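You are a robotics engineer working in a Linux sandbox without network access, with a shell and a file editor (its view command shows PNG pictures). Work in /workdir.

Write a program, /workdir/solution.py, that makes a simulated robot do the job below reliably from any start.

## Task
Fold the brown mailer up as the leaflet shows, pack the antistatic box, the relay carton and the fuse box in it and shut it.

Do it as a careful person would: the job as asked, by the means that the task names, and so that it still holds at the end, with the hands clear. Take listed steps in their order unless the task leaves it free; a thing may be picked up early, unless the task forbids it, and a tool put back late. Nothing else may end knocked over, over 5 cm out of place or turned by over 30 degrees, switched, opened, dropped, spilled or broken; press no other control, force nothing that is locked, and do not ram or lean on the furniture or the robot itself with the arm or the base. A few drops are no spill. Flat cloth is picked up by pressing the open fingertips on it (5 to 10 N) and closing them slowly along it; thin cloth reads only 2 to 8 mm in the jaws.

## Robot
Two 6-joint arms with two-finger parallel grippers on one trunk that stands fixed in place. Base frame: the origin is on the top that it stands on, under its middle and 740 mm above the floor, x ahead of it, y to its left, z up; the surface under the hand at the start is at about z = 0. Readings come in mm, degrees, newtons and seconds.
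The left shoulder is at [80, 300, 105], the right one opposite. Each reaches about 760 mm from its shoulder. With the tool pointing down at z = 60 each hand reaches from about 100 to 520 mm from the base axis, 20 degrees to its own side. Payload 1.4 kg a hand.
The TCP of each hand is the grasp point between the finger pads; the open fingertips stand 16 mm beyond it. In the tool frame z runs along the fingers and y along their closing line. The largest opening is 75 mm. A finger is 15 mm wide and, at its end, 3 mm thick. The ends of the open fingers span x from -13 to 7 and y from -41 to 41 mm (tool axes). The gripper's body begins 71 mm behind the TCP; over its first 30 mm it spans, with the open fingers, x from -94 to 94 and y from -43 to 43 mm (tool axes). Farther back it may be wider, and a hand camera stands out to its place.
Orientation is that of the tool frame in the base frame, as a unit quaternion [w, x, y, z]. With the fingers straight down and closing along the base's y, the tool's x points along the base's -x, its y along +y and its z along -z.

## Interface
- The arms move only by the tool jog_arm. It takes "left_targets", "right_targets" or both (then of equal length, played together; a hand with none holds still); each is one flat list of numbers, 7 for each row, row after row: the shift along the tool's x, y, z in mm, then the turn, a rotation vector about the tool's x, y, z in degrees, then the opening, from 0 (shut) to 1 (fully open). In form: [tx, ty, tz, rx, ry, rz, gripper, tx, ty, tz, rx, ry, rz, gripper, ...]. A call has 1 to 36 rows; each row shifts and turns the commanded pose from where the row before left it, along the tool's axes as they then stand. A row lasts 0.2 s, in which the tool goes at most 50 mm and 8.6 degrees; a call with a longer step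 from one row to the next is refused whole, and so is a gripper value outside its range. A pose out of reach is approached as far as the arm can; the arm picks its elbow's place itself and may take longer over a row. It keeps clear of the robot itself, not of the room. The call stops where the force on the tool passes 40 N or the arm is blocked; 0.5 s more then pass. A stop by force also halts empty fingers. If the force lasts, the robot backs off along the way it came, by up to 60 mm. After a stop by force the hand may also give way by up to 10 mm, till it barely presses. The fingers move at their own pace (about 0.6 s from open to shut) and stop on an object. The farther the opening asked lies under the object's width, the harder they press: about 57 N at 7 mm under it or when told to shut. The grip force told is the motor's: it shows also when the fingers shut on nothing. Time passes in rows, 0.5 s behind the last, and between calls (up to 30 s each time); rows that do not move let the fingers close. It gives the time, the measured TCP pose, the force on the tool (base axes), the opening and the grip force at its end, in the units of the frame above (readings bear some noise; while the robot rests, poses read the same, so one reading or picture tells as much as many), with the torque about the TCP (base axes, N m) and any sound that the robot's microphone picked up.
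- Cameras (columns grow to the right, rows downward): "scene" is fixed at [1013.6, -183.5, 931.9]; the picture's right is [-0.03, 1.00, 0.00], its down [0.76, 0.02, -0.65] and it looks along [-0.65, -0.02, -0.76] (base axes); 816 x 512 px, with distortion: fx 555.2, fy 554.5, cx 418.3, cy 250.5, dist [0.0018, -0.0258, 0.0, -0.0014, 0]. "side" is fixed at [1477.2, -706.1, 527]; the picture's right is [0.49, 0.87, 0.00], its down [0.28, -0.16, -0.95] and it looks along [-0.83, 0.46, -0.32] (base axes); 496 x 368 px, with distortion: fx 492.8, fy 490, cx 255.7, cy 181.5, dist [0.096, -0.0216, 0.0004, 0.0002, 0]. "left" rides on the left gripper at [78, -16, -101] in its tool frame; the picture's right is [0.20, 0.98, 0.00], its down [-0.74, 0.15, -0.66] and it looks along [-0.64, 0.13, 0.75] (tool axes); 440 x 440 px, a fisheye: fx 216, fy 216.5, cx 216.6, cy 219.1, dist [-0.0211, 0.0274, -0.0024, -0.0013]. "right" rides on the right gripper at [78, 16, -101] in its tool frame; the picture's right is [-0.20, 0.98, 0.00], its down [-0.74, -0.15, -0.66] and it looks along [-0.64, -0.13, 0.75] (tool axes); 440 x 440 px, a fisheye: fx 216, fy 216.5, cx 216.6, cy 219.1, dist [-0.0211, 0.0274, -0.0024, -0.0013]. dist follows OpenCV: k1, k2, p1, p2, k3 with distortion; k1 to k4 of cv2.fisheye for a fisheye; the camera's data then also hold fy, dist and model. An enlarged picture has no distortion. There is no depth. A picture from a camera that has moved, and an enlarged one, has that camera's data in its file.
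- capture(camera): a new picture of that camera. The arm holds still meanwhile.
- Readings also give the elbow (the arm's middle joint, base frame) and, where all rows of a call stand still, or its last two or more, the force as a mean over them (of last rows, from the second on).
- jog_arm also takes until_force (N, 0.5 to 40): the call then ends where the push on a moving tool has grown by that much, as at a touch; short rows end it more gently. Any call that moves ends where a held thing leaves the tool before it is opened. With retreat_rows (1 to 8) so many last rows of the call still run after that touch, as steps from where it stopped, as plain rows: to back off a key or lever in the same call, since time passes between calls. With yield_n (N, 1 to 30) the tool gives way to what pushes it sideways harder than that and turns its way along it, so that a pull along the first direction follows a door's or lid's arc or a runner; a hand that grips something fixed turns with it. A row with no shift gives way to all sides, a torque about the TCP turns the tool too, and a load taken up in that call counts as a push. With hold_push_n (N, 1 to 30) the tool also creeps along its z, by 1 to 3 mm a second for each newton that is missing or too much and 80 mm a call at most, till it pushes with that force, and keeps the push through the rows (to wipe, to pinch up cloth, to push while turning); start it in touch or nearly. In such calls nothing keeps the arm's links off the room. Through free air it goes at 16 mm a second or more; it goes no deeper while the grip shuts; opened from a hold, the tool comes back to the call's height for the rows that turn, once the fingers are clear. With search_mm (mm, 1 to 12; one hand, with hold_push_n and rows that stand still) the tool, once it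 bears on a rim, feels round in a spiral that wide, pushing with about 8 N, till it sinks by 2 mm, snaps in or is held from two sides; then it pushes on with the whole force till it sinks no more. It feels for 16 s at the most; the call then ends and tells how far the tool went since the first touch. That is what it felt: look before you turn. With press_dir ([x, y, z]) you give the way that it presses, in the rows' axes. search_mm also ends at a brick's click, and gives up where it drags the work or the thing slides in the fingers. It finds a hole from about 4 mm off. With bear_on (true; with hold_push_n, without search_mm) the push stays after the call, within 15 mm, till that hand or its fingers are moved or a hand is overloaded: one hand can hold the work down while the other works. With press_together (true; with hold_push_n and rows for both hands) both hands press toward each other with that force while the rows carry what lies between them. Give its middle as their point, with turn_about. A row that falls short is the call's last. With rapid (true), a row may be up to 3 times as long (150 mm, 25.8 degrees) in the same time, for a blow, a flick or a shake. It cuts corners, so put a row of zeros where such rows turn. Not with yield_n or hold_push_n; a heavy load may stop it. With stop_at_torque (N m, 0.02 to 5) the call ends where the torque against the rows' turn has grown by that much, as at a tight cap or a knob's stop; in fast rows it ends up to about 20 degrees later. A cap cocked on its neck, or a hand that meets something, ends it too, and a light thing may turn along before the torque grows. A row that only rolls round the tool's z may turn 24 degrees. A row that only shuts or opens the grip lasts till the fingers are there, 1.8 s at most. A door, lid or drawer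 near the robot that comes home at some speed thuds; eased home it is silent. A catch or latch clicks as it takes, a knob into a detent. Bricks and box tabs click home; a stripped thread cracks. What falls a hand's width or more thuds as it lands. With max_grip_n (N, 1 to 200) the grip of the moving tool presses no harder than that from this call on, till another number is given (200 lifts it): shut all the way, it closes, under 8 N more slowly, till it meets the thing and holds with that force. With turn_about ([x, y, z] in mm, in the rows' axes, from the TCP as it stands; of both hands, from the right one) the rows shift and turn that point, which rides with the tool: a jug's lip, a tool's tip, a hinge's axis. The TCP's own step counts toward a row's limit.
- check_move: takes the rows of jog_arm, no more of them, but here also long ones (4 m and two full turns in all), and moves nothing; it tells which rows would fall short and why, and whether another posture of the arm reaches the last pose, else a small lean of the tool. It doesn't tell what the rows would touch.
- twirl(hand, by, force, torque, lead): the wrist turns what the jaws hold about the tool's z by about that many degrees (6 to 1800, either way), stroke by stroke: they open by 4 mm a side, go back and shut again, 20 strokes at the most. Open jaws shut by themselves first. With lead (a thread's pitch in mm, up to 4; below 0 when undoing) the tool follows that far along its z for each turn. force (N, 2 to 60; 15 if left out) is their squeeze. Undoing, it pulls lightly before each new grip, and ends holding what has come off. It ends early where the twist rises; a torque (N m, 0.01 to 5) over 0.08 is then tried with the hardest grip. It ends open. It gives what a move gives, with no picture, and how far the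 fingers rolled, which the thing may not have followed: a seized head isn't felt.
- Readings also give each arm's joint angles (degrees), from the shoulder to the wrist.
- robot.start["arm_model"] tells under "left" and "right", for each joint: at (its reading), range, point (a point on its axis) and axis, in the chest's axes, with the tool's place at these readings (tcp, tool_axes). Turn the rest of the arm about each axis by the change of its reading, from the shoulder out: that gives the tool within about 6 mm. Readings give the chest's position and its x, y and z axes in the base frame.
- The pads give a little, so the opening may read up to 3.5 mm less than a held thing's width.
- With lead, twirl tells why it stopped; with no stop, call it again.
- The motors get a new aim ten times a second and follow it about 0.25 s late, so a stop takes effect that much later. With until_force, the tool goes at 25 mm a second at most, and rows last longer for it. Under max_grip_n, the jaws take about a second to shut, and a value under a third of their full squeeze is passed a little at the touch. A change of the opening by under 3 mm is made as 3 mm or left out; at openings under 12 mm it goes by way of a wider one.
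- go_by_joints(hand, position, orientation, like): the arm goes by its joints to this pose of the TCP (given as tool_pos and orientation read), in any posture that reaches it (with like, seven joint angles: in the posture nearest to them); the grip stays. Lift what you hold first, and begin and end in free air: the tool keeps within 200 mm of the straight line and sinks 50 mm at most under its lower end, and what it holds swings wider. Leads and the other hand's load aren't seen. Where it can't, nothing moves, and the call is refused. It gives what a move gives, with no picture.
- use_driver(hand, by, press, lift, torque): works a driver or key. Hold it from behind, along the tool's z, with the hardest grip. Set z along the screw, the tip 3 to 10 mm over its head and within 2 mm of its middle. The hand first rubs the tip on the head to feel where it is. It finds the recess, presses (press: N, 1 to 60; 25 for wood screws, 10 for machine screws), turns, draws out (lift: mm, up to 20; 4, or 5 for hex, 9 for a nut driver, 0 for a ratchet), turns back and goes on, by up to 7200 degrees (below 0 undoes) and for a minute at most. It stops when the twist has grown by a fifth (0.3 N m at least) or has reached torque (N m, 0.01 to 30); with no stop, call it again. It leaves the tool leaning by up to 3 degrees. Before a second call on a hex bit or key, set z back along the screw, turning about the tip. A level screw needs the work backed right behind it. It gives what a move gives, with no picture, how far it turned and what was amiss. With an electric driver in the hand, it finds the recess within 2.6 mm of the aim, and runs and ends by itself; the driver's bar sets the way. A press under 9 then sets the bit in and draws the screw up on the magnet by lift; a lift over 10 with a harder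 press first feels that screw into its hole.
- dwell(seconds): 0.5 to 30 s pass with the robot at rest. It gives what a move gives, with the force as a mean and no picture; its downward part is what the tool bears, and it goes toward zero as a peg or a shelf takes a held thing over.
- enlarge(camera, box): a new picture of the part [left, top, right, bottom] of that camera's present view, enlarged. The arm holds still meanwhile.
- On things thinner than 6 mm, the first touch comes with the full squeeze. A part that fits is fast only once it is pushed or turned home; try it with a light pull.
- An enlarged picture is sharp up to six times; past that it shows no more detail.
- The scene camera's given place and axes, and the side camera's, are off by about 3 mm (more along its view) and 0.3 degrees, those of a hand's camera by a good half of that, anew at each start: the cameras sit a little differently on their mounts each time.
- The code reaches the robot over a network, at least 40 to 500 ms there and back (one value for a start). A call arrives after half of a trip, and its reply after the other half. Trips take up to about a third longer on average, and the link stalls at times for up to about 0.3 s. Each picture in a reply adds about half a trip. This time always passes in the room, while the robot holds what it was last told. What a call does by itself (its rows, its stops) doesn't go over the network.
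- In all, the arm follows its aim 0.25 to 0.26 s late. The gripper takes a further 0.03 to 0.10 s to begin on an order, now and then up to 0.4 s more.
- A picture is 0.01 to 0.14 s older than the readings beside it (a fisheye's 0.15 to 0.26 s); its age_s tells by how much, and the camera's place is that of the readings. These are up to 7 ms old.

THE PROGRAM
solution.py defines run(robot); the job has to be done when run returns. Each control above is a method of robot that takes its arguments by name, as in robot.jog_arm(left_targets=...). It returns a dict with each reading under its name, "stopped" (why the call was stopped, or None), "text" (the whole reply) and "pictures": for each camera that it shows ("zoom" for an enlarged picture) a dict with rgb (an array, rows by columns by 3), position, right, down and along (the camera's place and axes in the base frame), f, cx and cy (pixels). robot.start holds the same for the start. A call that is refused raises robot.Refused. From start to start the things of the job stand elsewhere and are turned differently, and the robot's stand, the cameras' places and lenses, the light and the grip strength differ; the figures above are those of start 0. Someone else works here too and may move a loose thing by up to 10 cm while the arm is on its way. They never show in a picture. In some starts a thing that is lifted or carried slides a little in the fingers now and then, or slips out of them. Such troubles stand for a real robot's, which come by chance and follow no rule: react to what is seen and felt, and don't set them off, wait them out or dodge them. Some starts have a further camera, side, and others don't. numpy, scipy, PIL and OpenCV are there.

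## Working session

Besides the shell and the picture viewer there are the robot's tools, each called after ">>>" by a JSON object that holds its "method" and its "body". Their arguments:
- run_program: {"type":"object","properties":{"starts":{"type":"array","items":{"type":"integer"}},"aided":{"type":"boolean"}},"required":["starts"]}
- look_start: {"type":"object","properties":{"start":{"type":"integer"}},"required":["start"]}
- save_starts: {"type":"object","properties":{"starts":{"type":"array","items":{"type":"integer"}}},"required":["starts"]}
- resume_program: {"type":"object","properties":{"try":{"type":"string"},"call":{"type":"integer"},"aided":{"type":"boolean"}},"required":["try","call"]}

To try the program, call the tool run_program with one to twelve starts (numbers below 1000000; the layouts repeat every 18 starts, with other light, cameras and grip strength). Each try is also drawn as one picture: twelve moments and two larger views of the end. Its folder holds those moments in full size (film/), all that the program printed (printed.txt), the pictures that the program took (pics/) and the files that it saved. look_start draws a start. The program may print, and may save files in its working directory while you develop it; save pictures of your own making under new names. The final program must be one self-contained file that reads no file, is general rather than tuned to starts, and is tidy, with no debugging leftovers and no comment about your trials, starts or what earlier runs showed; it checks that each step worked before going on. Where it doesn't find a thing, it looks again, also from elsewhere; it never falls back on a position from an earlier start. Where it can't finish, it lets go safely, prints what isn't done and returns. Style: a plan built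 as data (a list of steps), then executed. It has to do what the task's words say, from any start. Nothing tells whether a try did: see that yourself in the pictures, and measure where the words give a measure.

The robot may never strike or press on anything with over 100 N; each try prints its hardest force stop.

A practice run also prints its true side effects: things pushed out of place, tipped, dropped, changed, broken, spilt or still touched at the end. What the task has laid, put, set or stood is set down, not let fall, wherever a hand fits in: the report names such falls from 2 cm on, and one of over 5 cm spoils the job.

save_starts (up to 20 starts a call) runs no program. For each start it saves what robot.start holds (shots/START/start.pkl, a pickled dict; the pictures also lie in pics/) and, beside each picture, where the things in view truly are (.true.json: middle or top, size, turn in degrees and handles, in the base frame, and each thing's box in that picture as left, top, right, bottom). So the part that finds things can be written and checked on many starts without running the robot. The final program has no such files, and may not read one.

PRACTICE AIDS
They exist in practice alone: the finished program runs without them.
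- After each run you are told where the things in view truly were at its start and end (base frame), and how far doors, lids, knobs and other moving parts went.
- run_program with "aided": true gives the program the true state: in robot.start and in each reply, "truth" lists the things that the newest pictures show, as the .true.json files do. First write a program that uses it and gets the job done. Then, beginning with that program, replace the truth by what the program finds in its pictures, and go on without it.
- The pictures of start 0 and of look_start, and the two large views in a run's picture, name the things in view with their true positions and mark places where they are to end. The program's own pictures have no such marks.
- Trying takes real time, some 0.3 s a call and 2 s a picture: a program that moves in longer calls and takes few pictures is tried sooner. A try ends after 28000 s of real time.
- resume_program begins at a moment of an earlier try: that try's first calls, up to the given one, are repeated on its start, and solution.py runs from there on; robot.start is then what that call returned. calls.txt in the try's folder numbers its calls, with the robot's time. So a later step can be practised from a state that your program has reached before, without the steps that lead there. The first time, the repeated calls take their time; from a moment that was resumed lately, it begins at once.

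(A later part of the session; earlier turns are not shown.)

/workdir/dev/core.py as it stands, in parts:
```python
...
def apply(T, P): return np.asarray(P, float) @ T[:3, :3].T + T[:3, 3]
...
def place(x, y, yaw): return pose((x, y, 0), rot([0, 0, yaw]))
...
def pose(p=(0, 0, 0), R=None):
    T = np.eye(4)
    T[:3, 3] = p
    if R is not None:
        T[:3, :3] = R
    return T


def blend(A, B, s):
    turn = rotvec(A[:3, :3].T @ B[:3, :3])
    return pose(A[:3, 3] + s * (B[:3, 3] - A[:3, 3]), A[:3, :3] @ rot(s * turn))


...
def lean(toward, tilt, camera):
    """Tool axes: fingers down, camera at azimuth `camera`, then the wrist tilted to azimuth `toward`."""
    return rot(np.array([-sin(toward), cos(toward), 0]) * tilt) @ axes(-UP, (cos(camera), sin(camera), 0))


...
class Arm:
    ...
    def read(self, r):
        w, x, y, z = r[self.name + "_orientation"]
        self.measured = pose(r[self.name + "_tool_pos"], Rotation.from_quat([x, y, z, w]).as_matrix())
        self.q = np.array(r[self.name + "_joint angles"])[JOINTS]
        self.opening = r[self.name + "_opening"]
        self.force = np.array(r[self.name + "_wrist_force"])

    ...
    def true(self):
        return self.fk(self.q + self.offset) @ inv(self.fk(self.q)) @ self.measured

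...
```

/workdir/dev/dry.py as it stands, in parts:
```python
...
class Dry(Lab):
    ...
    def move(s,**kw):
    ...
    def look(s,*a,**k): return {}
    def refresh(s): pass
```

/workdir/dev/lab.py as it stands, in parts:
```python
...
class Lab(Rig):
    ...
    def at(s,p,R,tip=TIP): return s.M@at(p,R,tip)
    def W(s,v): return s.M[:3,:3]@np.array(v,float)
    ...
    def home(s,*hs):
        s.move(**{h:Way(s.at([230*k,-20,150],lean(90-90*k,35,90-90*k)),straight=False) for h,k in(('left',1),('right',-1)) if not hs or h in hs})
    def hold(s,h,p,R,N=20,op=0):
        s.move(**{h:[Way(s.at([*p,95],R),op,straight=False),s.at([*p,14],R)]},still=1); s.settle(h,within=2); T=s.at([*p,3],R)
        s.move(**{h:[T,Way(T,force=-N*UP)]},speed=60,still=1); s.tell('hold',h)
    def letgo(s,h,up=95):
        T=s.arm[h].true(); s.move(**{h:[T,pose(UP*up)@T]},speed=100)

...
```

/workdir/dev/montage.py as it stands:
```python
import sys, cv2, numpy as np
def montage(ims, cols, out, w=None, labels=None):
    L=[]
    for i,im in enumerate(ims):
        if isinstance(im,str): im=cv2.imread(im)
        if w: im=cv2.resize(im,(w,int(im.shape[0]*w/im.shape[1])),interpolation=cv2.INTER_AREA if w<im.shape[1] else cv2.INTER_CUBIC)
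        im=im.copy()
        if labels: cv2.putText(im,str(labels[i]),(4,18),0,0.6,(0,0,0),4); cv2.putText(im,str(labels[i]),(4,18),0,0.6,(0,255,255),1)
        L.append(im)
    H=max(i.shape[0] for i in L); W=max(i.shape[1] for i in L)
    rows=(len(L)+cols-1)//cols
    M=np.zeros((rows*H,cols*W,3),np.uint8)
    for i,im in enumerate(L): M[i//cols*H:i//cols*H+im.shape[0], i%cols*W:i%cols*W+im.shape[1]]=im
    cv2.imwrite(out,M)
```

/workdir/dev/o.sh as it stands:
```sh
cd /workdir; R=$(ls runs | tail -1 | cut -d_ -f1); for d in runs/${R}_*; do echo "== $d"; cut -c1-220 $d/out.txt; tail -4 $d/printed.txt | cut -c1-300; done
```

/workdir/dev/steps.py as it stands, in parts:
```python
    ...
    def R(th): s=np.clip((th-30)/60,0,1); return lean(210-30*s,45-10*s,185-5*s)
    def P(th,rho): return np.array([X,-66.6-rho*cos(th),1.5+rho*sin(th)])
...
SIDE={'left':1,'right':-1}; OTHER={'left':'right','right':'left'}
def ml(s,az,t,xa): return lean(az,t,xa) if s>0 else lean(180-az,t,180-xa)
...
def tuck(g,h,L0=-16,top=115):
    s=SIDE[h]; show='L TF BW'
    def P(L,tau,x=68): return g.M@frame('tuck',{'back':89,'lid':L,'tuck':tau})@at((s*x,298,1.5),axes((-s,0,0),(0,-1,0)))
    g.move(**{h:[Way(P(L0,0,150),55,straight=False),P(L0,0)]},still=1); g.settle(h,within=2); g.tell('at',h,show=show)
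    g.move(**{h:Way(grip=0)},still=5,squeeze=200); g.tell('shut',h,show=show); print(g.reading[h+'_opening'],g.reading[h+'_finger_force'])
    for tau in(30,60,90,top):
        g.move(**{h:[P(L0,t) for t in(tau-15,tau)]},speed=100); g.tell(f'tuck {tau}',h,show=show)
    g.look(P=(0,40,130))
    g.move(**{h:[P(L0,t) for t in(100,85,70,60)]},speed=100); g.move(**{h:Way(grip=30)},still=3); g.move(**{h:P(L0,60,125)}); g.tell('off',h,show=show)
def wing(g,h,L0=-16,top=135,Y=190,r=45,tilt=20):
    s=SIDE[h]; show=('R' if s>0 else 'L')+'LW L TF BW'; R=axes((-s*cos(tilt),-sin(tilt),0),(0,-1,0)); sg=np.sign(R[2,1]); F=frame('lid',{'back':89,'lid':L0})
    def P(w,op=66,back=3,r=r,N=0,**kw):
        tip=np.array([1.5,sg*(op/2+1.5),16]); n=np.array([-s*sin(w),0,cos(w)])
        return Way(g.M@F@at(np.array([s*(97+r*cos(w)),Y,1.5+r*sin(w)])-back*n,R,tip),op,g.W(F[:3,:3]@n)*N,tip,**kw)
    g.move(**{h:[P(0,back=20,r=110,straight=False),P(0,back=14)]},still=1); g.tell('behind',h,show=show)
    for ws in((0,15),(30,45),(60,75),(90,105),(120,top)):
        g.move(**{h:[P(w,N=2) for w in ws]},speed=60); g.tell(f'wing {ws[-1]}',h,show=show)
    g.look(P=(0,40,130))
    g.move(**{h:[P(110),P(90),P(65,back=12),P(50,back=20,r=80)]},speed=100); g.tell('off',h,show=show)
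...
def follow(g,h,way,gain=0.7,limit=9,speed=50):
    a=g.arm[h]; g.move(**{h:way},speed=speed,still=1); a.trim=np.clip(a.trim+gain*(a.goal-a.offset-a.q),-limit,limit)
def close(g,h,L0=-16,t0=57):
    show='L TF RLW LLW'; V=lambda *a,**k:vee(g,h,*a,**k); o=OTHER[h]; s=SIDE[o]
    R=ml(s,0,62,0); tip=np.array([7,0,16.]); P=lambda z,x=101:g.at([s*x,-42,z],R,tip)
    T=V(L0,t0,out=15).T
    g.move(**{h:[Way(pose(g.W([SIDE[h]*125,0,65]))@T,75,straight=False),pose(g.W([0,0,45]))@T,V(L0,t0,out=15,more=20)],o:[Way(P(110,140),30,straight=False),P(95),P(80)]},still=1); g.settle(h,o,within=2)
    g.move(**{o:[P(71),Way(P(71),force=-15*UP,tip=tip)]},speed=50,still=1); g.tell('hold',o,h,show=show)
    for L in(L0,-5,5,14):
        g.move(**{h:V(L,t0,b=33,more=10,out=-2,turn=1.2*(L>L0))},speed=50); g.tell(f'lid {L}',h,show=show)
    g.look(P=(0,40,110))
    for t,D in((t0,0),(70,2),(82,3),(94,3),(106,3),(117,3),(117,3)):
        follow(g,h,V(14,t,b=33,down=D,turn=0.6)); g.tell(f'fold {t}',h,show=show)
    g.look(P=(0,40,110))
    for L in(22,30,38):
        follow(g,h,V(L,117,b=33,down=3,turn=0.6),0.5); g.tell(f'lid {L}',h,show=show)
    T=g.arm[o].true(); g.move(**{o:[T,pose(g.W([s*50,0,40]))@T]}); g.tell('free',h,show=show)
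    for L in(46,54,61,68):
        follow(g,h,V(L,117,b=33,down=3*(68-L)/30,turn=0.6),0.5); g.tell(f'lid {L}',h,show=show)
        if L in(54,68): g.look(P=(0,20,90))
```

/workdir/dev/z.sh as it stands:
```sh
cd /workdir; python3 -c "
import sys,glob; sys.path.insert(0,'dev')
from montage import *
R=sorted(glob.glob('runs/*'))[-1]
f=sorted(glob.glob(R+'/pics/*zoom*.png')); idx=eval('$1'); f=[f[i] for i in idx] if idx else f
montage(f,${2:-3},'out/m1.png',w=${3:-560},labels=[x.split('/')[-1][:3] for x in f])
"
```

View /workdir/out/m1.png

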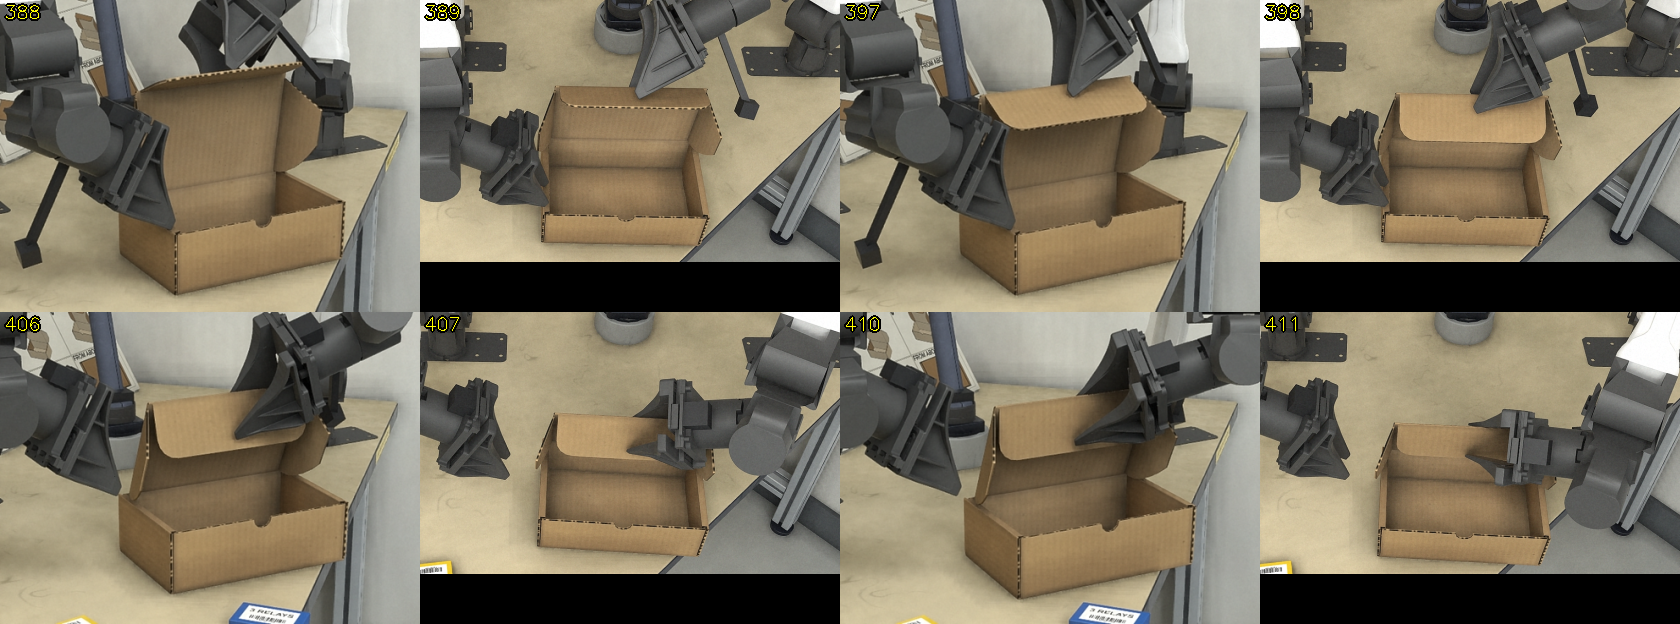

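```bash
cd /workdir && python3 - <<'EOF'
s=open('dev/steps.py').read()
s=s.replace("""    g.look(P=(0,40,130))
    g.move(**{h:[P(110),P(90),P(65,back=12),P(50,back=20,r=80)]},speed=100); g.tell('off',h,show=show)""","""    T=P(135).T; g.move(**{h:Way(T)}); g.move(**{h:Way(grip=op)},still=5); g.tell(f'pinch {g.reading[h+"_finger_force"]}',h,show=show); g.look(P=(0,40,130))
    g.move(**{h:Way(grip=66)},still=3)
    g.move(**{h:[P(110),P(90,back=10),P(70,back=20,r=60)]},speed=100); g.tell('off',h,show=show)""")
s=s.replace("def wing(g,h,L0=-16,top=135,Y=190,r=45,tilt=20):","def wing(g,h,L0=-16,top=135,Y=190,r=45,tilt=20,op=9):")
s=s.replace("P(0,back=20,r=110,straight=False),P(0,back=14)]","P(0,back=20,r=85,straight=False),P(0,back=14)]")
s=s.replace("g.move(**{h:P(L0,60,125)})","g.move(**{h:g.arm[h].true()@pose((0,0,-55))})")
open('dev/steps.py','w').write(s)
EOF
cd dev && cat > t1.py <<'EOF'
from dry import *; from steps import *; from s1 import TRAY
g=Dry(place(359,-35,90),dict(TRAY)); g.home()
def tell(tag,*a,**k):
    w=tag.split(); print(tag,end='; ')
    if w[0]=='tuck': g.shape['tuck']=min(57,int(w[1]))
    if w[0]=='wing': g.shape['wing'+('+' if a[0]=='left' else '-')]=min(90,int(w[1])+30)
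g.tell=tell
g.hold('right',(-50,-10),lean(180,25,180),op=40); tuck(g,'left'); wing(g,'left'); g.letgo('right',70); g.home()
g.hold('left',(45,-12),lean(0,18,0),op=36); wing(g,'right'); g.letgo('left',70); g.home()
EOF
python3 t1.py | grep -v "card(-.*/\(tuck\|wing.\)')@[0-9]*/[0-9]*$"
```

```text
  [2] right FREE card(7, 'tipP/base')@10/10
shut; 2 14
tuck 30; tuck 60; tuck 90; tuck 115;   [12] left  off 4deg 0mm q=[  7. -20. 146. -31.  11.  38.]
off;   [13] left FREE card(3, 'finger/wing+')@13/13 off 6deg 1mm q=[ 11. -32. 148.  36.  22. -76.]
off;   [25] left FREE card(8, 'tipM/base')@11/11
hold;   [27] right FREE card(5, 'finger/wing-')@9/9 own(23, 'finger/foot')@7/9 off 3deg 0mm q=[ -11.  -28.  143.   72.   21. -116.]
off;   [38] left FREE card(6, 'finger/wing+')@1/8
```

```bash
cd /workdir && python3 - <<'EOF'
s=open('dev/steps.py').read()
s=s.replace("""    for L in(L0,-5,5,14):
        g.move(**{h:V(L,t0,b=33,more=10,out=-2,turn=1.2*(L>L0))},speed=50)""","""    for L in(L0,-5,8,20):
        g.move(**{h:V(L,t0,b=37,more=10,out=-2,turn=1.2*(L>L0))},speed=50)""")
s=s.replace("V(14,t,b=33","V(17,t,b=37").replace("V(L,117,b=33","V(L,117,b=37").replace("for L in(22,30,38)","for L in(24,31,38)")
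open('dev/steps.py','w').write(s)
EOF
cat > solution.py <<'EOF'
import sys; sys.path.insert(0,'/workdir/dev')
from steps import *
@guarded
def run(g):
    g.move(left=g.arm['left'].true()@pose((0,0,-55)))
    wing(g,'left'); g.letgo('right',70); g.home()
    g.hold('left',(45,-12),lean(0,18,0),op=36); wing(g,'right'); g.letgo('left',70); g.home(); g.look(P=(0,40,110)); g.refresh()
    close(g,'left')
EOF
```

```text
(no output)
```

>>> {"method": "resume_program", "body": {"try": "044_start0", "call": 288, "aided": true}}

```text
start 0: the program ran to its end; ended at 523 s after 65 calls; force stops 0; side effects: spares mailer lid is still touched; spares mailer flap is still touched; picture: runs/051_start0/film.png
truly, at the start (base frame, mm): brown mailer middle [294.0, -70.0, 2.0], turned 100.0 degrees; antistatic box middle [561.0, -452.0, 9.0], turned -44.0 degrees; brown mailer inside top [290.0, -71.0, 3.0], turned 100.0 degrees; relay carton middle [516.0, -112.0, 9.0], turned 39.0 degrees; fuse box middle [452.0, -293.0, 9.0], turned -65.0 degrees; brown mailer left inner wall middle [331.0, -283.0, 2.0], turned to 0.0 degrees (shut 90.0, open 0.0); brown mailer left wall top middle [325.0, -247.0, 2.0], turned to 0.0 degrees (shut 90.0, open 0.0); brown mailer left front ear middle [415.0, -186.0, 2.0], turned to -0.0 degrees (shut 90.0, open 0.0); brown mailer left outer wall middle [318.0, -210.0, 2.0], turned to 0.0 degrees (shut 90.0, open 0.0); brown mailer left back ear middle [219.0, -220.0, 2.0], turned to 0.0 degrees (shut 90.0, open 0.0); brown mailer right inner wall middle [257.0, 144.0, 2.0], turned to 0.0 degrees (shut 90.0, open 0.0); brown mailer right front ear middle [368.0, 80.0, 2.0], turned to -0.0 degrees (shut 90.0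, open 0.0); brown mailer right wall top middle [263.0, 107.0, 2.0], turned to 0.0 degrees (shut 90.0, open 0.0); brown mailer front wall middle [393.0, -53.0, 2.0], turned to 0.0 degrees (shut 90.0, open 0.0); brown mailer right outer wall middle [269.0, 71.0, 2.0], turned to 0.0 degrees (shut 90.0, open 0.0); brown mailer left lid wing middle [117.0, -225.0, 2.0], turned to 0.0 degrees (shut 90.0, open 0.0)
truly, at the end (base frame, mm): brown mailer middle [339.0, -35.0, 5.0], turned 91.0 degrees; antistatic box middle [561.0, -452.0, 9.0], turned -44.0 degrees; relay carton middle [574.0, -108.0, 9.0], turned 40.0 degrees; fuse box middle [503.0, -290.0, 9.0], turned -81.0 degrees; brown mailer tuck flap middle [403.0, -34.0, 100.0], turned to 101.5 degrees (shut 90.0, open 0.0); brown mailer lid middle [337.0, -35.0, 104.0], turned to 61.4 degrees (shut 90.0, open 0.0); brown mailer front wall middle [407.0, -34.0, 35.0], turned to 89.5 degrees (shut 90.0, open 0.0); brown mailer left wall top middle [344.0, -140.0, 74.0], turned to 80.0 degrees (shut 90.0, open 0.0); brown mailer left lid wing middle [349.0, -131.0, 81.0], turned to 91.5 degrees (shut 90.0, open 0.0); brown mailer right lid wing middle [348.0, 61.0, 81.0], turned to 92.7 degrees (shut 90.0, open 0.0); brown mailer left front ear middle [378.0, -140.0, 36.0], turned to 89.6 degrees (shut 90.0, open 0.0); brown mailer left outer wall middle [342.0, -143.0, 40.0], turned to 89.7 degrees (shut 90.0, open 0.0); brown mailer right wall top middle [342.0, 70.0, 74.0], turned to 78.2 degrees (shut 90.0, open 0.0); brown mailer left inner wall middle [342.0, -136.0, 41.0], turned to 99.3 degrees (shut 90.0, open 0.0); brown mailer right inner wall middle [340.0, 67.0, 41.0], turned to 101.0 degrees (shut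 90.0, open 0.0); brown mailer right outer wall middle [340.0, 74.0, 40.0], turned to 89.7 degrees (shut 90.0, open 0.0)
truly, parts that move: brown mailer left inner wall turns from 90 (shut) to 0 (open) degrees: 0 at the start, 0 to 99.4 on the way, 99.3 at the end; brown mailer left wall top turns from 90 (shut) to 0 (open) degrees: 0 at the start, 0 to 80 on the way, 80 at the end; brown mailer left front ear turns from 90 (shut) to 0 (open) degrees: -0 at the start, -0 to 89.9 on the way, 89.6 at the end; brown mailer left outer wall turns from 90 (shut) to 0 (open) degrees: 0 at the start, 0 to 90.3 on the way, 89.7 at the end; brown mailer left back ear turns from 90 (shut) to 0 (open) degrees: 0 at the start, 0 to 0 on the way, 0 at the end; brown mailer right inner wall turns from 90 (shut) to 0 (open) degrees: 0 at the start, 0 to 101 on the way, 101 at the end; brown mailer right front ear turns from 90 (shut) to 0 (open) degrees: -0 at the start, -0 to 89.6 on the way, 89.6 at the end; brown mailer right wall top turns from 90 (shut) to 0 (open) degrees: 0 at the start, 0 to 78.6 on the way, 78.2 at the end
```

```bash
cd /workdir && sh dev/o.sh; sh dev/z.sh "[1,3,5,9,10,11,12,13]" 4 420
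```

```text
== runs/051_start0
behind t=444 | l (146,135,110) e(0,5,1) P(-2.9,-0.9,-1.6) o66 | RLW=5 L=-16 BW=89 box(0,0,2) 0
wing 15 t=445 | l (143,107,118) e(1,-2,3) P(-2.3,-1.5,-0.5) o66 | RLW=12 L=-13 BW=89 box(0,0,2) 0
wing 45 t=446 | l (132,90,122) e(1,2,1) P(-4.6,-2.4,-1.2) o66 | RLW=32 L=-10 BW=90 box(0,0,2) 0
wing 75 t=447 | l (114,81,123) e(2,5,-2) P(-5.3,-1.3,-1.0) o66 | RLW=64 L=-10 BW=90 box(0,0,2) 0
wing 105 t=448 | l (90,80,124) e(1,5,-1) P(-5.4,-0.5,-1.0) o66 | RLW=110 L=-11 TF=57 BW=90 box(0,0,2) 0
wing 135 t=450 | l (68,90,120) e(0,6,-3) P(-2.4,0.9,-0.7) o66 | RLW=140 L=-18 TF=57 BW=89 box(0,0,2) 0
pinch 0.8 t=453 | l (68,83,123) e(1,-2,0) P(-0.1,1.2,0.0) o8 | RLW=170 L=-17 TF=57 BW=88 box(0,0,2) 0
 LOOK  BW=88 FW=89 L=-17 LFE=90 LIW=99 LOW=90 LWT=80 RBE=90 RLW=170 RWT=78 TF=57 (359.0, -35.0, 2.0, 90.0, 0)
off t=457 | l (136,74,127) e(-1,5,0) P(-1.3,-0.7,-0.6) o66 | RLW=93 BW=89 box(0,0,2) 0
hold t=469 | l (47,-10,-1) e(2,2,-4) P(0.1,-0.2,-19.3) o36 |  box(0,0,2) 0
behind t=471 | r (-141,131,108) e(-1,1,-1) P(0.7,-1.2,-1.3) o66 | LLW=0 BW=89 box(0,0,2) 0
wing 15 t=472 | r (-141,105,118) e(-2,-4,3) P(1.7,-2.0,-1.4) o66 | LLW=6 BW=90 box(0,0,2) 0
wing 45 t=474 | r (-134,87,121) e(-3,-1,0) P(3.8,-2.4,-1.5) o66 | LLW=30 BW=90 box(0,0,2) 0
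wing 75 t=475 | r (-115,75,124) e(-3,-1,-1) P(4.2,-1.7,-1.2) o66 | LLW=64 BW=90 box(0,0,2) 0
wing 105 t=476 | r (-90,75,126) e(-2,0,0) P(4.4,-1.0,-1.7) o66 | LLW=104 L=-12 BW=90 box(0,0,2) 0
wing 135 t=478 | r (-68,86,123) e(-0,2,1) P(2.7,0.2,-1.7) o66 | LLW=136 L=-18 TF=57 BW=90 box(0,0,2) 0
pinch 1.1 t=481 | r (-69,81,123) e(-2,-3,1) P(1.4,-0.2,-1.2) o9 | LLW=167 L=-17 TF=56 BW=89 box(0,0,2) 0
 LOOK  BW=89 FW=89 L=-17 LIW=99 LLW=167 LWT=80 RBE=90 RFE=90 RIW=101 ROW=90 RWT=78 TF=56 (359.0, -35.0, 2.0, 90.0, 0)
off t=485 | r (-138,70,128) e(-2,0,1) P(1.9,-1.6,-2.0) o66 | LLW=92 BW=89 box(0,0,2) 0
 LOOK  L=-15 LFE=90 LIW=99 LLW=92 LOW=90 LWT=80 RBE=90 RFE=90 RIW=101 RLW=93 ROW=90 RWT=78 TF=56 (359.0, -35.0, 2.0, 90.0, 0)
hold t=498 | r (-103,-40,68) e(-5,2,-8) P(-0.2,-0.1,-13.6) o30 | l (2,111,193) e(-0,-1,-1) P(-3.3,-2.6,-0.1) o75 | L=-15 TF=56 RLW=93 LLW=92 box(0,0,2) 0
lid -16 t=500 | l (1,93,193) e(-1,-0,-1) P(-2.3,-1.8,-0.2) o70 | L=-15 TF=56 RLW=93 LLW=92 box(0,0,2) 0
lid -5 t=501 | l (2,66,197) e(-0,-3,1) P(-2.1,-2.3,-0.4) o70 | L=-8 TF=56 RLW=93 LLW=92 box(0,0,2) 0
lid 8 t=503 | l (2,37,196) e(-1,-3,3) P(-2.4,-2.9,-1.2) o70 | L=3 TF=57 RLW=93 LLW=92 box(0,0,2) 0
lid 20 t=504 | l (1,12,187) e(-1,-4,2) P(-1.6,-2.0,-1.4) o70 | L=15 TF=57 RLW=93 LLW=92 box(0,0,2) 0
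 LOOK  BW=91 FW=90 L=15 LFE=90 LIW=99 LLW=92 LOW=90 LWT=80 RIW=101 RLW=93 RWT=78 TF=57 (359.0, -35.0, 2.0, 90.0, 0)
fold 57 t=505 | l (1,20,190) e(-1,-3,1) P(0.5,-1.3,-0.5) o60 | L=13 TF=57 RLW=93 LLW=92 box(0,0,2) 0
fold 70 t=507 | l (2,20,183) e(0,-2,-3) P(-0.7,-0.2,-2.1) o57 | L=14 TF=70 RLW=93 LLW=92 box(0,0,2) 0
fold 82 t=508 | l (3,19,180) e(0,-2,-1) P(0.5,-0.1,-3.2) o53 | L=14 TF=80 RLW=93 LLW=92 box(0,0,2) 0
fold 94 t=509 | l (2,18,180) e(-0,-4,2) P(0.2,0.7,-3.2) o48 | L=15 TF=85 RLW=93 LLW=92 box(0,0,2) 0
fold 106 t=510 | l (2,17,180) e(-1,-5,6) P(-0.4,1.2,-4.4) o44 | L=15 TF=92 RLW=93 LLW=92 box(0,0,2) 0
fold 117 t=511 | l (1,18,178) e(-1,-5,6) P(-0.1,2.1,-5.1) o38 | L=15 TF=101 RLW=93 LLW=92 box(0,0,2) 0
fold 117 t=512 | l (1,20,176) e(-1,-4,5) P(-0.9,1.2,-5.4) o38 | L=15 TF=105 RLW=93 LLW=92 box(0,0,2) 0
 LOOK  BW=91 FW=90 L=15 LFE=90 LIW=99 LLW=92 LOW=90 LWT=80 RIW=101 RLW=93 RWT=78 TF=105 (359.0, -35.0, 2.0, 90.0, 0)
lid 24 t=514 | l (2,9,170) e(0,-3,4) P(-0.9,1.6,-6.2) o38 | L=21 TF=109 RLW=93 LLW=92 box(0,0,2) 0
lid 31 t=515 | l (1,-2,160) e(-1,-2,2) P(0.0,2.0,-5.1) o38 | L=28 TF=111 RLW=93 LLW=92 box(0,0,2) 0
lid 38 t=516 | l (1,-13,149) e(-1,-3,0) P(1.7,3.1,-4.6) o38 | L=36 TF=112 RLW=93 LLW=92 box(0,0,2) 0
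free t=518 | l (4,-6,146) e(2,4,-3) P(0.3,2.1,-4.4) o38 | L=38 TF=109 RLW=93 LLW=92 box(4,12,2) 1
lid 46 t=519 | l (6,-10,130) e(4,11,-7) P(0.1,-0.2,-2.4) o38 | L=48 TF=108 RLW=93 LLW=92 box(4,24,2) 1
lid 54 t=520 | l (5,-17,120) e(3,12,-4) P(-0.4,-0.9,-1.3) o38 | L=54 TF=106 RLW=93 LLW=92 box(3,23,2) 1
 LOOK  FW=90 L=54 LFE=90 LIW=99 LLW=92 LOW=90 LWT=80 RFE=90 RIW=101 RLW=93 ROW=90 RWT=78 TF=106 (336.0, -32.0, 2.0, 91.0, 0)
lid 61 t=522 | l (3,-28,114) e(1,7,2) P(-0.6,-0.8,-1.6) o38 | L=58 TF=104 RLW=93 LLW=92 box(1,21,4) 1 tilt 2
lid 68 t=523 | l (1,-35,108) e(-1,5,9) P(-0.2,-0.0,-2.7) o38 | L=61 TF=102 RLW=93 LLW=92 box(0,20,5) 1 tilt 3
 LOOK  FW=90 L=61 LFE=90 LIW=99 LLW=92 LOW=90 LWT=80 RIW=101 RLW=93 ROW=90 RWT=78 TF=102 (339.0, -35.0, 5.0, 91.0, 3)
```

View /workdir/out/m1.png

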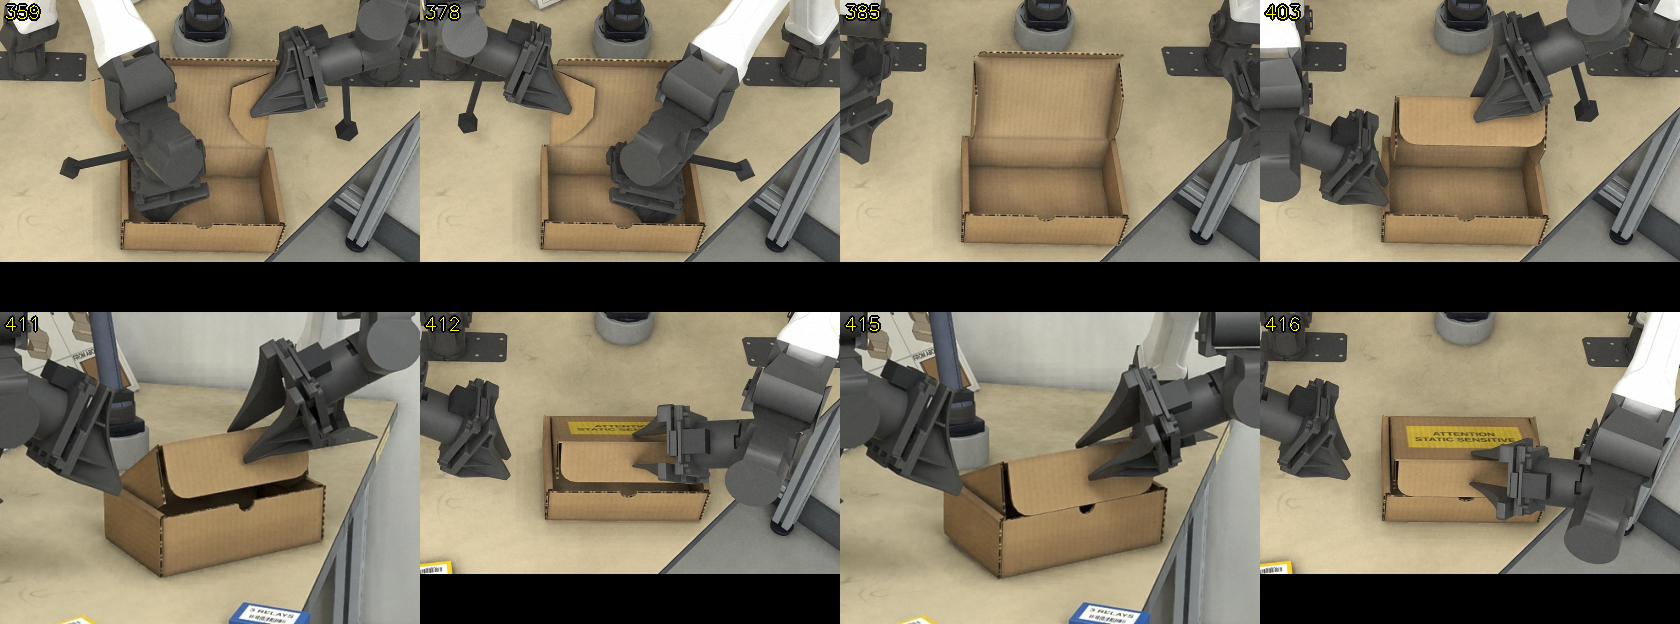

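```bash
cd /workdir && python3 - <<'EOF'
s=open('dev/steps.py').read()
a=s.index("    for t,D in((t0,0)")
s=s[:a]+'''    for t,D,m in((t0,0,0),(72,2,0),(87,3,0),(102,3.5,-2),(117,4,-4),(120,4,-7)):
        follow(g,h,V(17,t,b=37,down=D,turn=0.6,more=m)); g.tell(f'fold {t}',h,show=show)
    for L in(26,35,43):
        follow(g,h,V(L,120,b=37,down=3,turn=0.6,more=-7),0.4); g.tell(f'lid {L}',h,show=show)
    T=g.arm[o].true(); g.move(**{o:[T,pose(g.W([s*50,0,40]))@T]}); g.tell('free',h,show=show)
    for L in(52,61,70):
        follow(g,h,V(L,120,b=37,down=3*(70-L)/30,turn=0.6,more=-7),0.4); g.tell(f'lid {L}',h,show=show)
    g.look(P=(0,20,90))
    a=g.arm[h]; R=a.fk(a.goal)[:3,:3]; sg=np.sign(R[:,1]@g.W([0,1,0])); fin=lambda op:np.array([7,sg*op/2,16]); p=apply(a.fk(a.goal),fin(a.grip)); R1=g.M[:3,:3]@ml(SIDE[h],0,55,0)
    for op,k in((38,.3),(52,.6),(70,1)):
        follow(g,h,Way(at(p,blend(pose(R=R),pose(R=R1),k)[:3,:3],fin(op)),op,-0.5*UP,fin(op)),0.3); g.tell(f'open {op}',h,show=show)
    for z in(90,80,71):
        follow(g,h,Way(at([*p[:2],z],R1,fin(70)),70,-2*UP,fin(70)),0.6); g.tell(f'down {z}',h,show=show)
    g.move(**{h:Way(at([*p[:2],70],R1,fin(70)),70,-10*UP,fin(70))},still=3); g.tell('press',h,show=show); g.look(P=(0,20,60))
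    a.trim*=0; g.letgo(h); g.robot.dwell(seconds=5); g.look(P=(0,20,60))
'''
open('dev/steps.py','w').write(s)
EOF
cat > solution.py <<'EOF'
import sys; sys.path.insert(0,'/workdir/dev')
from steps import *
@guarded
def run(g):
    g.refresh(); close(g,'left')
EOF
grep -n "enlarge" runs/051_start0/calls.txt | tail -12 | head -5; sed -n 322,330p runs/051_start0/calls.txt
```

```text
316:316 480.8 s enlarge
317:317 480.9 s enlarge
322:322 489.2 s enlarge
323:323 489.3 s enlarge
331:331 503.9 s enlarge
322 489.2 s enlarge
323 489.3 s enlarge
324 495.1 s jog_arm
325 496.1 s jog_arm
326 498.5 s jog_arm
327 499.7 s jog_arm
328 501.1 s jog_arm
329 502.6 s jog_arm
330 503.8 s jog_arm
```

>>> {"method": "resume_program", "body": {"try": "051_start0", "call": 321, "aided": true}}

```text
start 0: the program ran to its end; ended at 539 s after 37 calls; force stops 0; side effects: none; picture: runs/052_start0/film.png
truly, at the start (base frame, mm): brown mailer middle [294.0, -70.0, 2.0], turned 100.0 degrees; antistatic box middle [561.0, -452.0, 9.0], turned -44.0 degrees; brown mailer inside top [290.0, -71.0, 3.0], turned 100.0 degrees; relay carton middle [516.0, -112.0, 9.0], turned 39.0 degrees; fuse box middle [452.0, -293.0, 9.0], turned -65.0 degrees; brown mailer left inner wall middle [331.0, -283.0, 2.0], turned to 0.0 degrees (shut 90.0, open 0.0); brown mailer left wall top middle [325.0, -247.0, 2.0], turned to 0.0 degrees (shut 90.0, open 0.0); brown mailer left front ear middle [415.0, -186.0, 2.0], turned to -0.0 degrees (shut 90.0, open 0.0); brown mailer left outer wall middle [318.0, -210.0, 2.0], turned to 0.0 degrees (shut 90.0, open 0.0); brown mailer left back ear middle [219.0, -220.0, 2.0], turned to 0.0 degrees (shut 90.0, open 0.0); brown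 mailer right inner wall middle [257.0, 144.0, 2.0], turned to 0.0 degrees (shut 90.0, open 0.0); brown mailer right front ear middle [368.0, 80.0, 2.0], turned to -0.0 degrees (shut 90.0, open 0.0); brown mailer right wall top middle [263.0, 107.0, 2.0], turned to 0.0 degrees (shut 90.0, open 0.0); brown mailer front wall middle [393.0, -53.0, 2.0], turned to 0.0 degrees (shut 90.0, open 0.0); brown mailer right outer wall middle [269.0, 71.0, 2.0], turned to 0.0 degrees (shut 90.0, open 0.0); brown mailer left lid wing middle [117.0, -225.0, 2.0], turned to 0.0 degrees (shut 90.0, open 0.0)
truly, at the end (base frame, mm): brown mailer middle [334.0, -35.0, 2.0], turned 90.0 degrees; antistatic box middle [561.0, -452.0, 9.0], turned -44.0 degrees; brown mailer inside top [330.0, -35.0, 3.0], turned 90.0 degrees; relay carton middle [574.0, -108.0, 9.0], turned 40.0 degrees; fuse box middle [503.0, -290.0, 9.0], turned -81.0 degrees; brown mailer left wall top middle [334.0, -140.0, 70.0], turned to 80.0 degrees (shut 90.0, open 0.0); brown mailer left front ear middle [371.0, -140.0, 35.0], turned to 89.6 degrees (shut 90.0, open 0.0); brown mailer left outer wall middle [334.0, -143.0, 36.0], turned to 89.7 degrees (shut 90.0, open 0.0); brown mailer left inner wall middle [334.0, -136.0, 37.0], turned to 99.3 degrees (shut 90.0, open 0.0); brown mailer left lid wing middle [334.0, -131.0, 42.0], turned to 91.5 degrees (shut 90.0, open 0.0); brown mailer lid middle [333.0, -35.0, 67.0], turned to 90.9 degrees (shut 90.0, open 0.0); brown mailer front wall middle [401.0, -35.0, 35.0], turned to 89.2 degrees (shut 90.0, open 0.0); brown mailer tuck flap middle [398.0, -35.0, 34.0], turned to 88.7 degrees (shut 90.0, open 0.0); brown mailer right wall top middle [333.0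, 70.0, 70.0], turned to 78.1 degrees (shut 90.0, open 0.0); brown mailer right front ear middle [370.0, 70.0, 35.0], turned to 89.6 degrees (shut 90.0, open 0.0); brown mailer right lid wing middle [333.0, 61.0, 42.0], turned to 92.7 degrees (shut 90.0, open 0.0)
truly, parts that move: brown mailer left inner wall turns from 90 (shut) to 0 (open) degrees: 0 at the start, 0 to 99.4 on the way, 99.3 at the end; brown mailer left wall top turns from 90 (shut) to 0 (open) degrees: 0 at the start, 0 to 80 on the way, 80 at the end; brown mailer left front ear turns from 90 (shut) to 0 (open) degrees: -0 at the start, -0 to 89.9 on the way, 89.6 at the end; brown mailer left outer wall turns from 90 (shut) to 0 (open) degrees: 0 at the start, 0 to 90.3 on the way, 89.7 at the end; brown mailer left back ear turns from 90 (shut) to 0 (open) degrees: 0 at the start, 0 to 0 on the way, 0 at the end; brown mailer right inner wall turns from 90 (shut) to 0 (open) degrees: 0 at the start, 0 to 101.1 on the way, 101.1 at the end; brown mailer right front ear turns from 90 (shut) to 0 (open) degrees: -0 at the start, -0 to 89.6 on the way, 89.6 at the end; brown mailer right wall top turns from 90 (shut) to 0 (open) degrees: 0 at the start, 0 to 78.6 on the way, 78.1 at the end
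```

```bash
cd /workdir && sh dev/o.sh; sh dev/z.sh "[2,3,4,5,6,7]" 3 500
```

```text
== runs/052_start0
hold t=498 | r (-103,-41,68) e(-5,1,-8) P(-0.2,0.1,-13.5) o30 | l (2,111,193) e(-0,-1,-1) P(-2.8,-2.4,0.1) o75 | L=-15 TF=56 RLW=93 LLW=92 box(0,0,2) 0
lid -16 t=500 | l (2,93,193) e(-0,-0,-1) P(-3.4,-2.5,-0.3) o70 | L=-15 TF=56 RLW=93 LLW=92 box(0,0,2) 0
lid -5 t=501 | l (2,65,197) e(-0,-4,1) P(-1.9,-1.9,-0.3) o70 | L=-8 TF=56 RLW=93 LLW=92 box(0,0,2) 0
lid 8 t=502 | l (2,37,196) e(-0,-3,2) P(-2.1,-2.7,-1.2) o70 | L=3 TF=57 RLW=93 LLW=92 box(0,0,2) 0
lid 20 t=504 | l (1,12,187) e(-1,-4,2) P(-1.8,-2.0,-1.3) o70 | L=15 TF=58 RLW=93 LLW=92 box(0,0,2) 0
 LOOK  BW=91 FW=90 L=15 LFE=90 LIW=99 LLW=92 LOW=90 LWT=80 RIW=101 RLW=93 RWT=78 TF=58 (359.0, -35.0, 2.0, 90.0, 0)
fold 57 t=505 | l (1,20,189) e(-2,-3,1) P(1.2,-0.8,-0.3) o60 | L=13 TF=58 RLW=93 LLW=92 box(1,0,2) 0
fold 72 t=506 | l (3,19,184) e(1,-2,-1) P(-1.0,-0.6,-2.2) o56 | L=14 TF=71 RLW=93 LLW=92 box(1,0,2) 0
fold 87 t=508 | l (3,18,180) e(0,-3,-0) P(0.1,0.7,-2.9) o51 | L=14 TF=83 RLW=93 LLW=92 box(1,0,2) 0
fold 102 t=510 | l (2,17,180) e(-0,-5,4) P(-0.7,1.1,-4.4) o44 | L=15 TF=91 RLW=93 LLW=92 box(1,0,2) 0
fold 117 t=511 | l (2,16,178) e(-1,-7,6) P(-1.1,1.8,-5.6) o34 | L=17 TF=101 RLW=93 LLW=92 box(1,0,2) 0
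fold 120 t=512 | l (1,19,178) e(-1,-5,6) P(-1.4,1.6,-6.6) o29 | L=16 TF=110 RLW=93 LLW=92 box(1,0,2) 0
lid 26 t=513 | l (1,5,170) e(-1,-4,6) P(-0.9,2.0,-6.4) o28 | L=24 TF=112 RLW=93 LLW=92 box(1,0,2) 0
lid 35 t=515 | l (1,-10,158) e(-2,-5,6) P(-0.7,2.7,-6.2) o28 | L=33 TF=112 RLW=93 LLW=92 box(1,0,2) 0
lid 43 t=516 | l (1,-21,146) e(-1,-5,4) P(0.8,4.1,-6.3) o28 | L=41 TF=112 RLW=93 LLW=92 box(1,0,2) 0
free t=517 | l (5,-15,143) e(2,1,1) P(-1.0,3.0,-6.1) o29 | L=43 TF=110 RLW=93 LLW=92 box(4,11,2) 1
lid 52 t=519 | l (3,-10,120) e(1,16,-8) P(0.6,-1.0,-1.3) o29 | L=57 TF=108 RLW=93 LLW=92 box(1,34,2) 0
lid 61 t=520 | l (3,-21,110) e(1,13,-2) P(-0.0,-1.5,-1.3) o29 | L=63 TF=106 RLW=93 LLW=92 box(1,33,5) 0 tilt 3
lid 70 t=521 | l (2,-32,100) e(-0,8,4) P(0.2,-1.1,-1.6) o29 | L=68 TF=103 RLW=93 LLW=92 box(0,33,10) 0 tilt 7
 LOOK  FW=90 L=69 LFE=90 LIW=99 LLW=92 LOW=90 LWT=80 RIW=101 RLW=93 RWT=78 TF=103 (326.0, -35.0, 9.0, 90.0, 7)
open 38 t=523 | l (1,-35,100) e(-1,10,3) P(1.1,-1.1,-2.1) o38 | L=69 TF=103 RLW=93 LLW=92 box(0,29,2) 0
open 52 t=524 | l (1,-43,100) e(-1,9,0) P(-0.3,-2.2,-2.0) o52 | L=70 TF=103 RLW=93 LLW=92 box(0,28,3) 0 tilt 1
open 70 t=526 | l (1,-57,108) e(-1,4,-0) P(-0.0,-1.4,-1.8) o70 | L=70 TF=103 RLW=93 LLW=92 box(0,25,2) 0
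down 90 t=527 | l (4,-59,89) e(2,2,-5) P(-0.3,-1.0,-1.8) o70 | L=79 TF=98 RLW=93 LLW=92 box(0,25,2) 0
down 80 t=528 | l (3,-60,81) e(1,1,-4) P(-0.1,-0.9,-1.2) o70 | L=84 TF=95 RLW=93 LLW=92 box(0,25,2) 0
down 71 t=529 | l (2,-62,73) e(1,-0,-2) P(0.2,-0.3,-1.2) o70 | L=88 TF=92 RLW=93 LLW=92 box(0,25,2) 0
press t=531 | l (6,-62,65) e(4,-1,-10) P(-0.2,-1.2,-7.7) o70 | L=91 TF=89 RLW=93 LLW=92 box(0,25,2) 0
 LOOK  FW=89 L=91 LFE=90 LIW=99 LLW=92 LOW=90 LWT=80 RFE=90 RIW=101 RLW=93 ROW=90 RWT=78 TF=89 (334.0, -35.0, 2.0, 90.0, 0)
 LOOK  FW=89 L=91 LFE=90 LIW=99 LLW=92 LOW=90 LWT=80 RFE=90 RIW=101 RLW=93 ROW=90 RWT=78 TF=89 (334.0, -35.0, 2.0, 90.0, 0)
```

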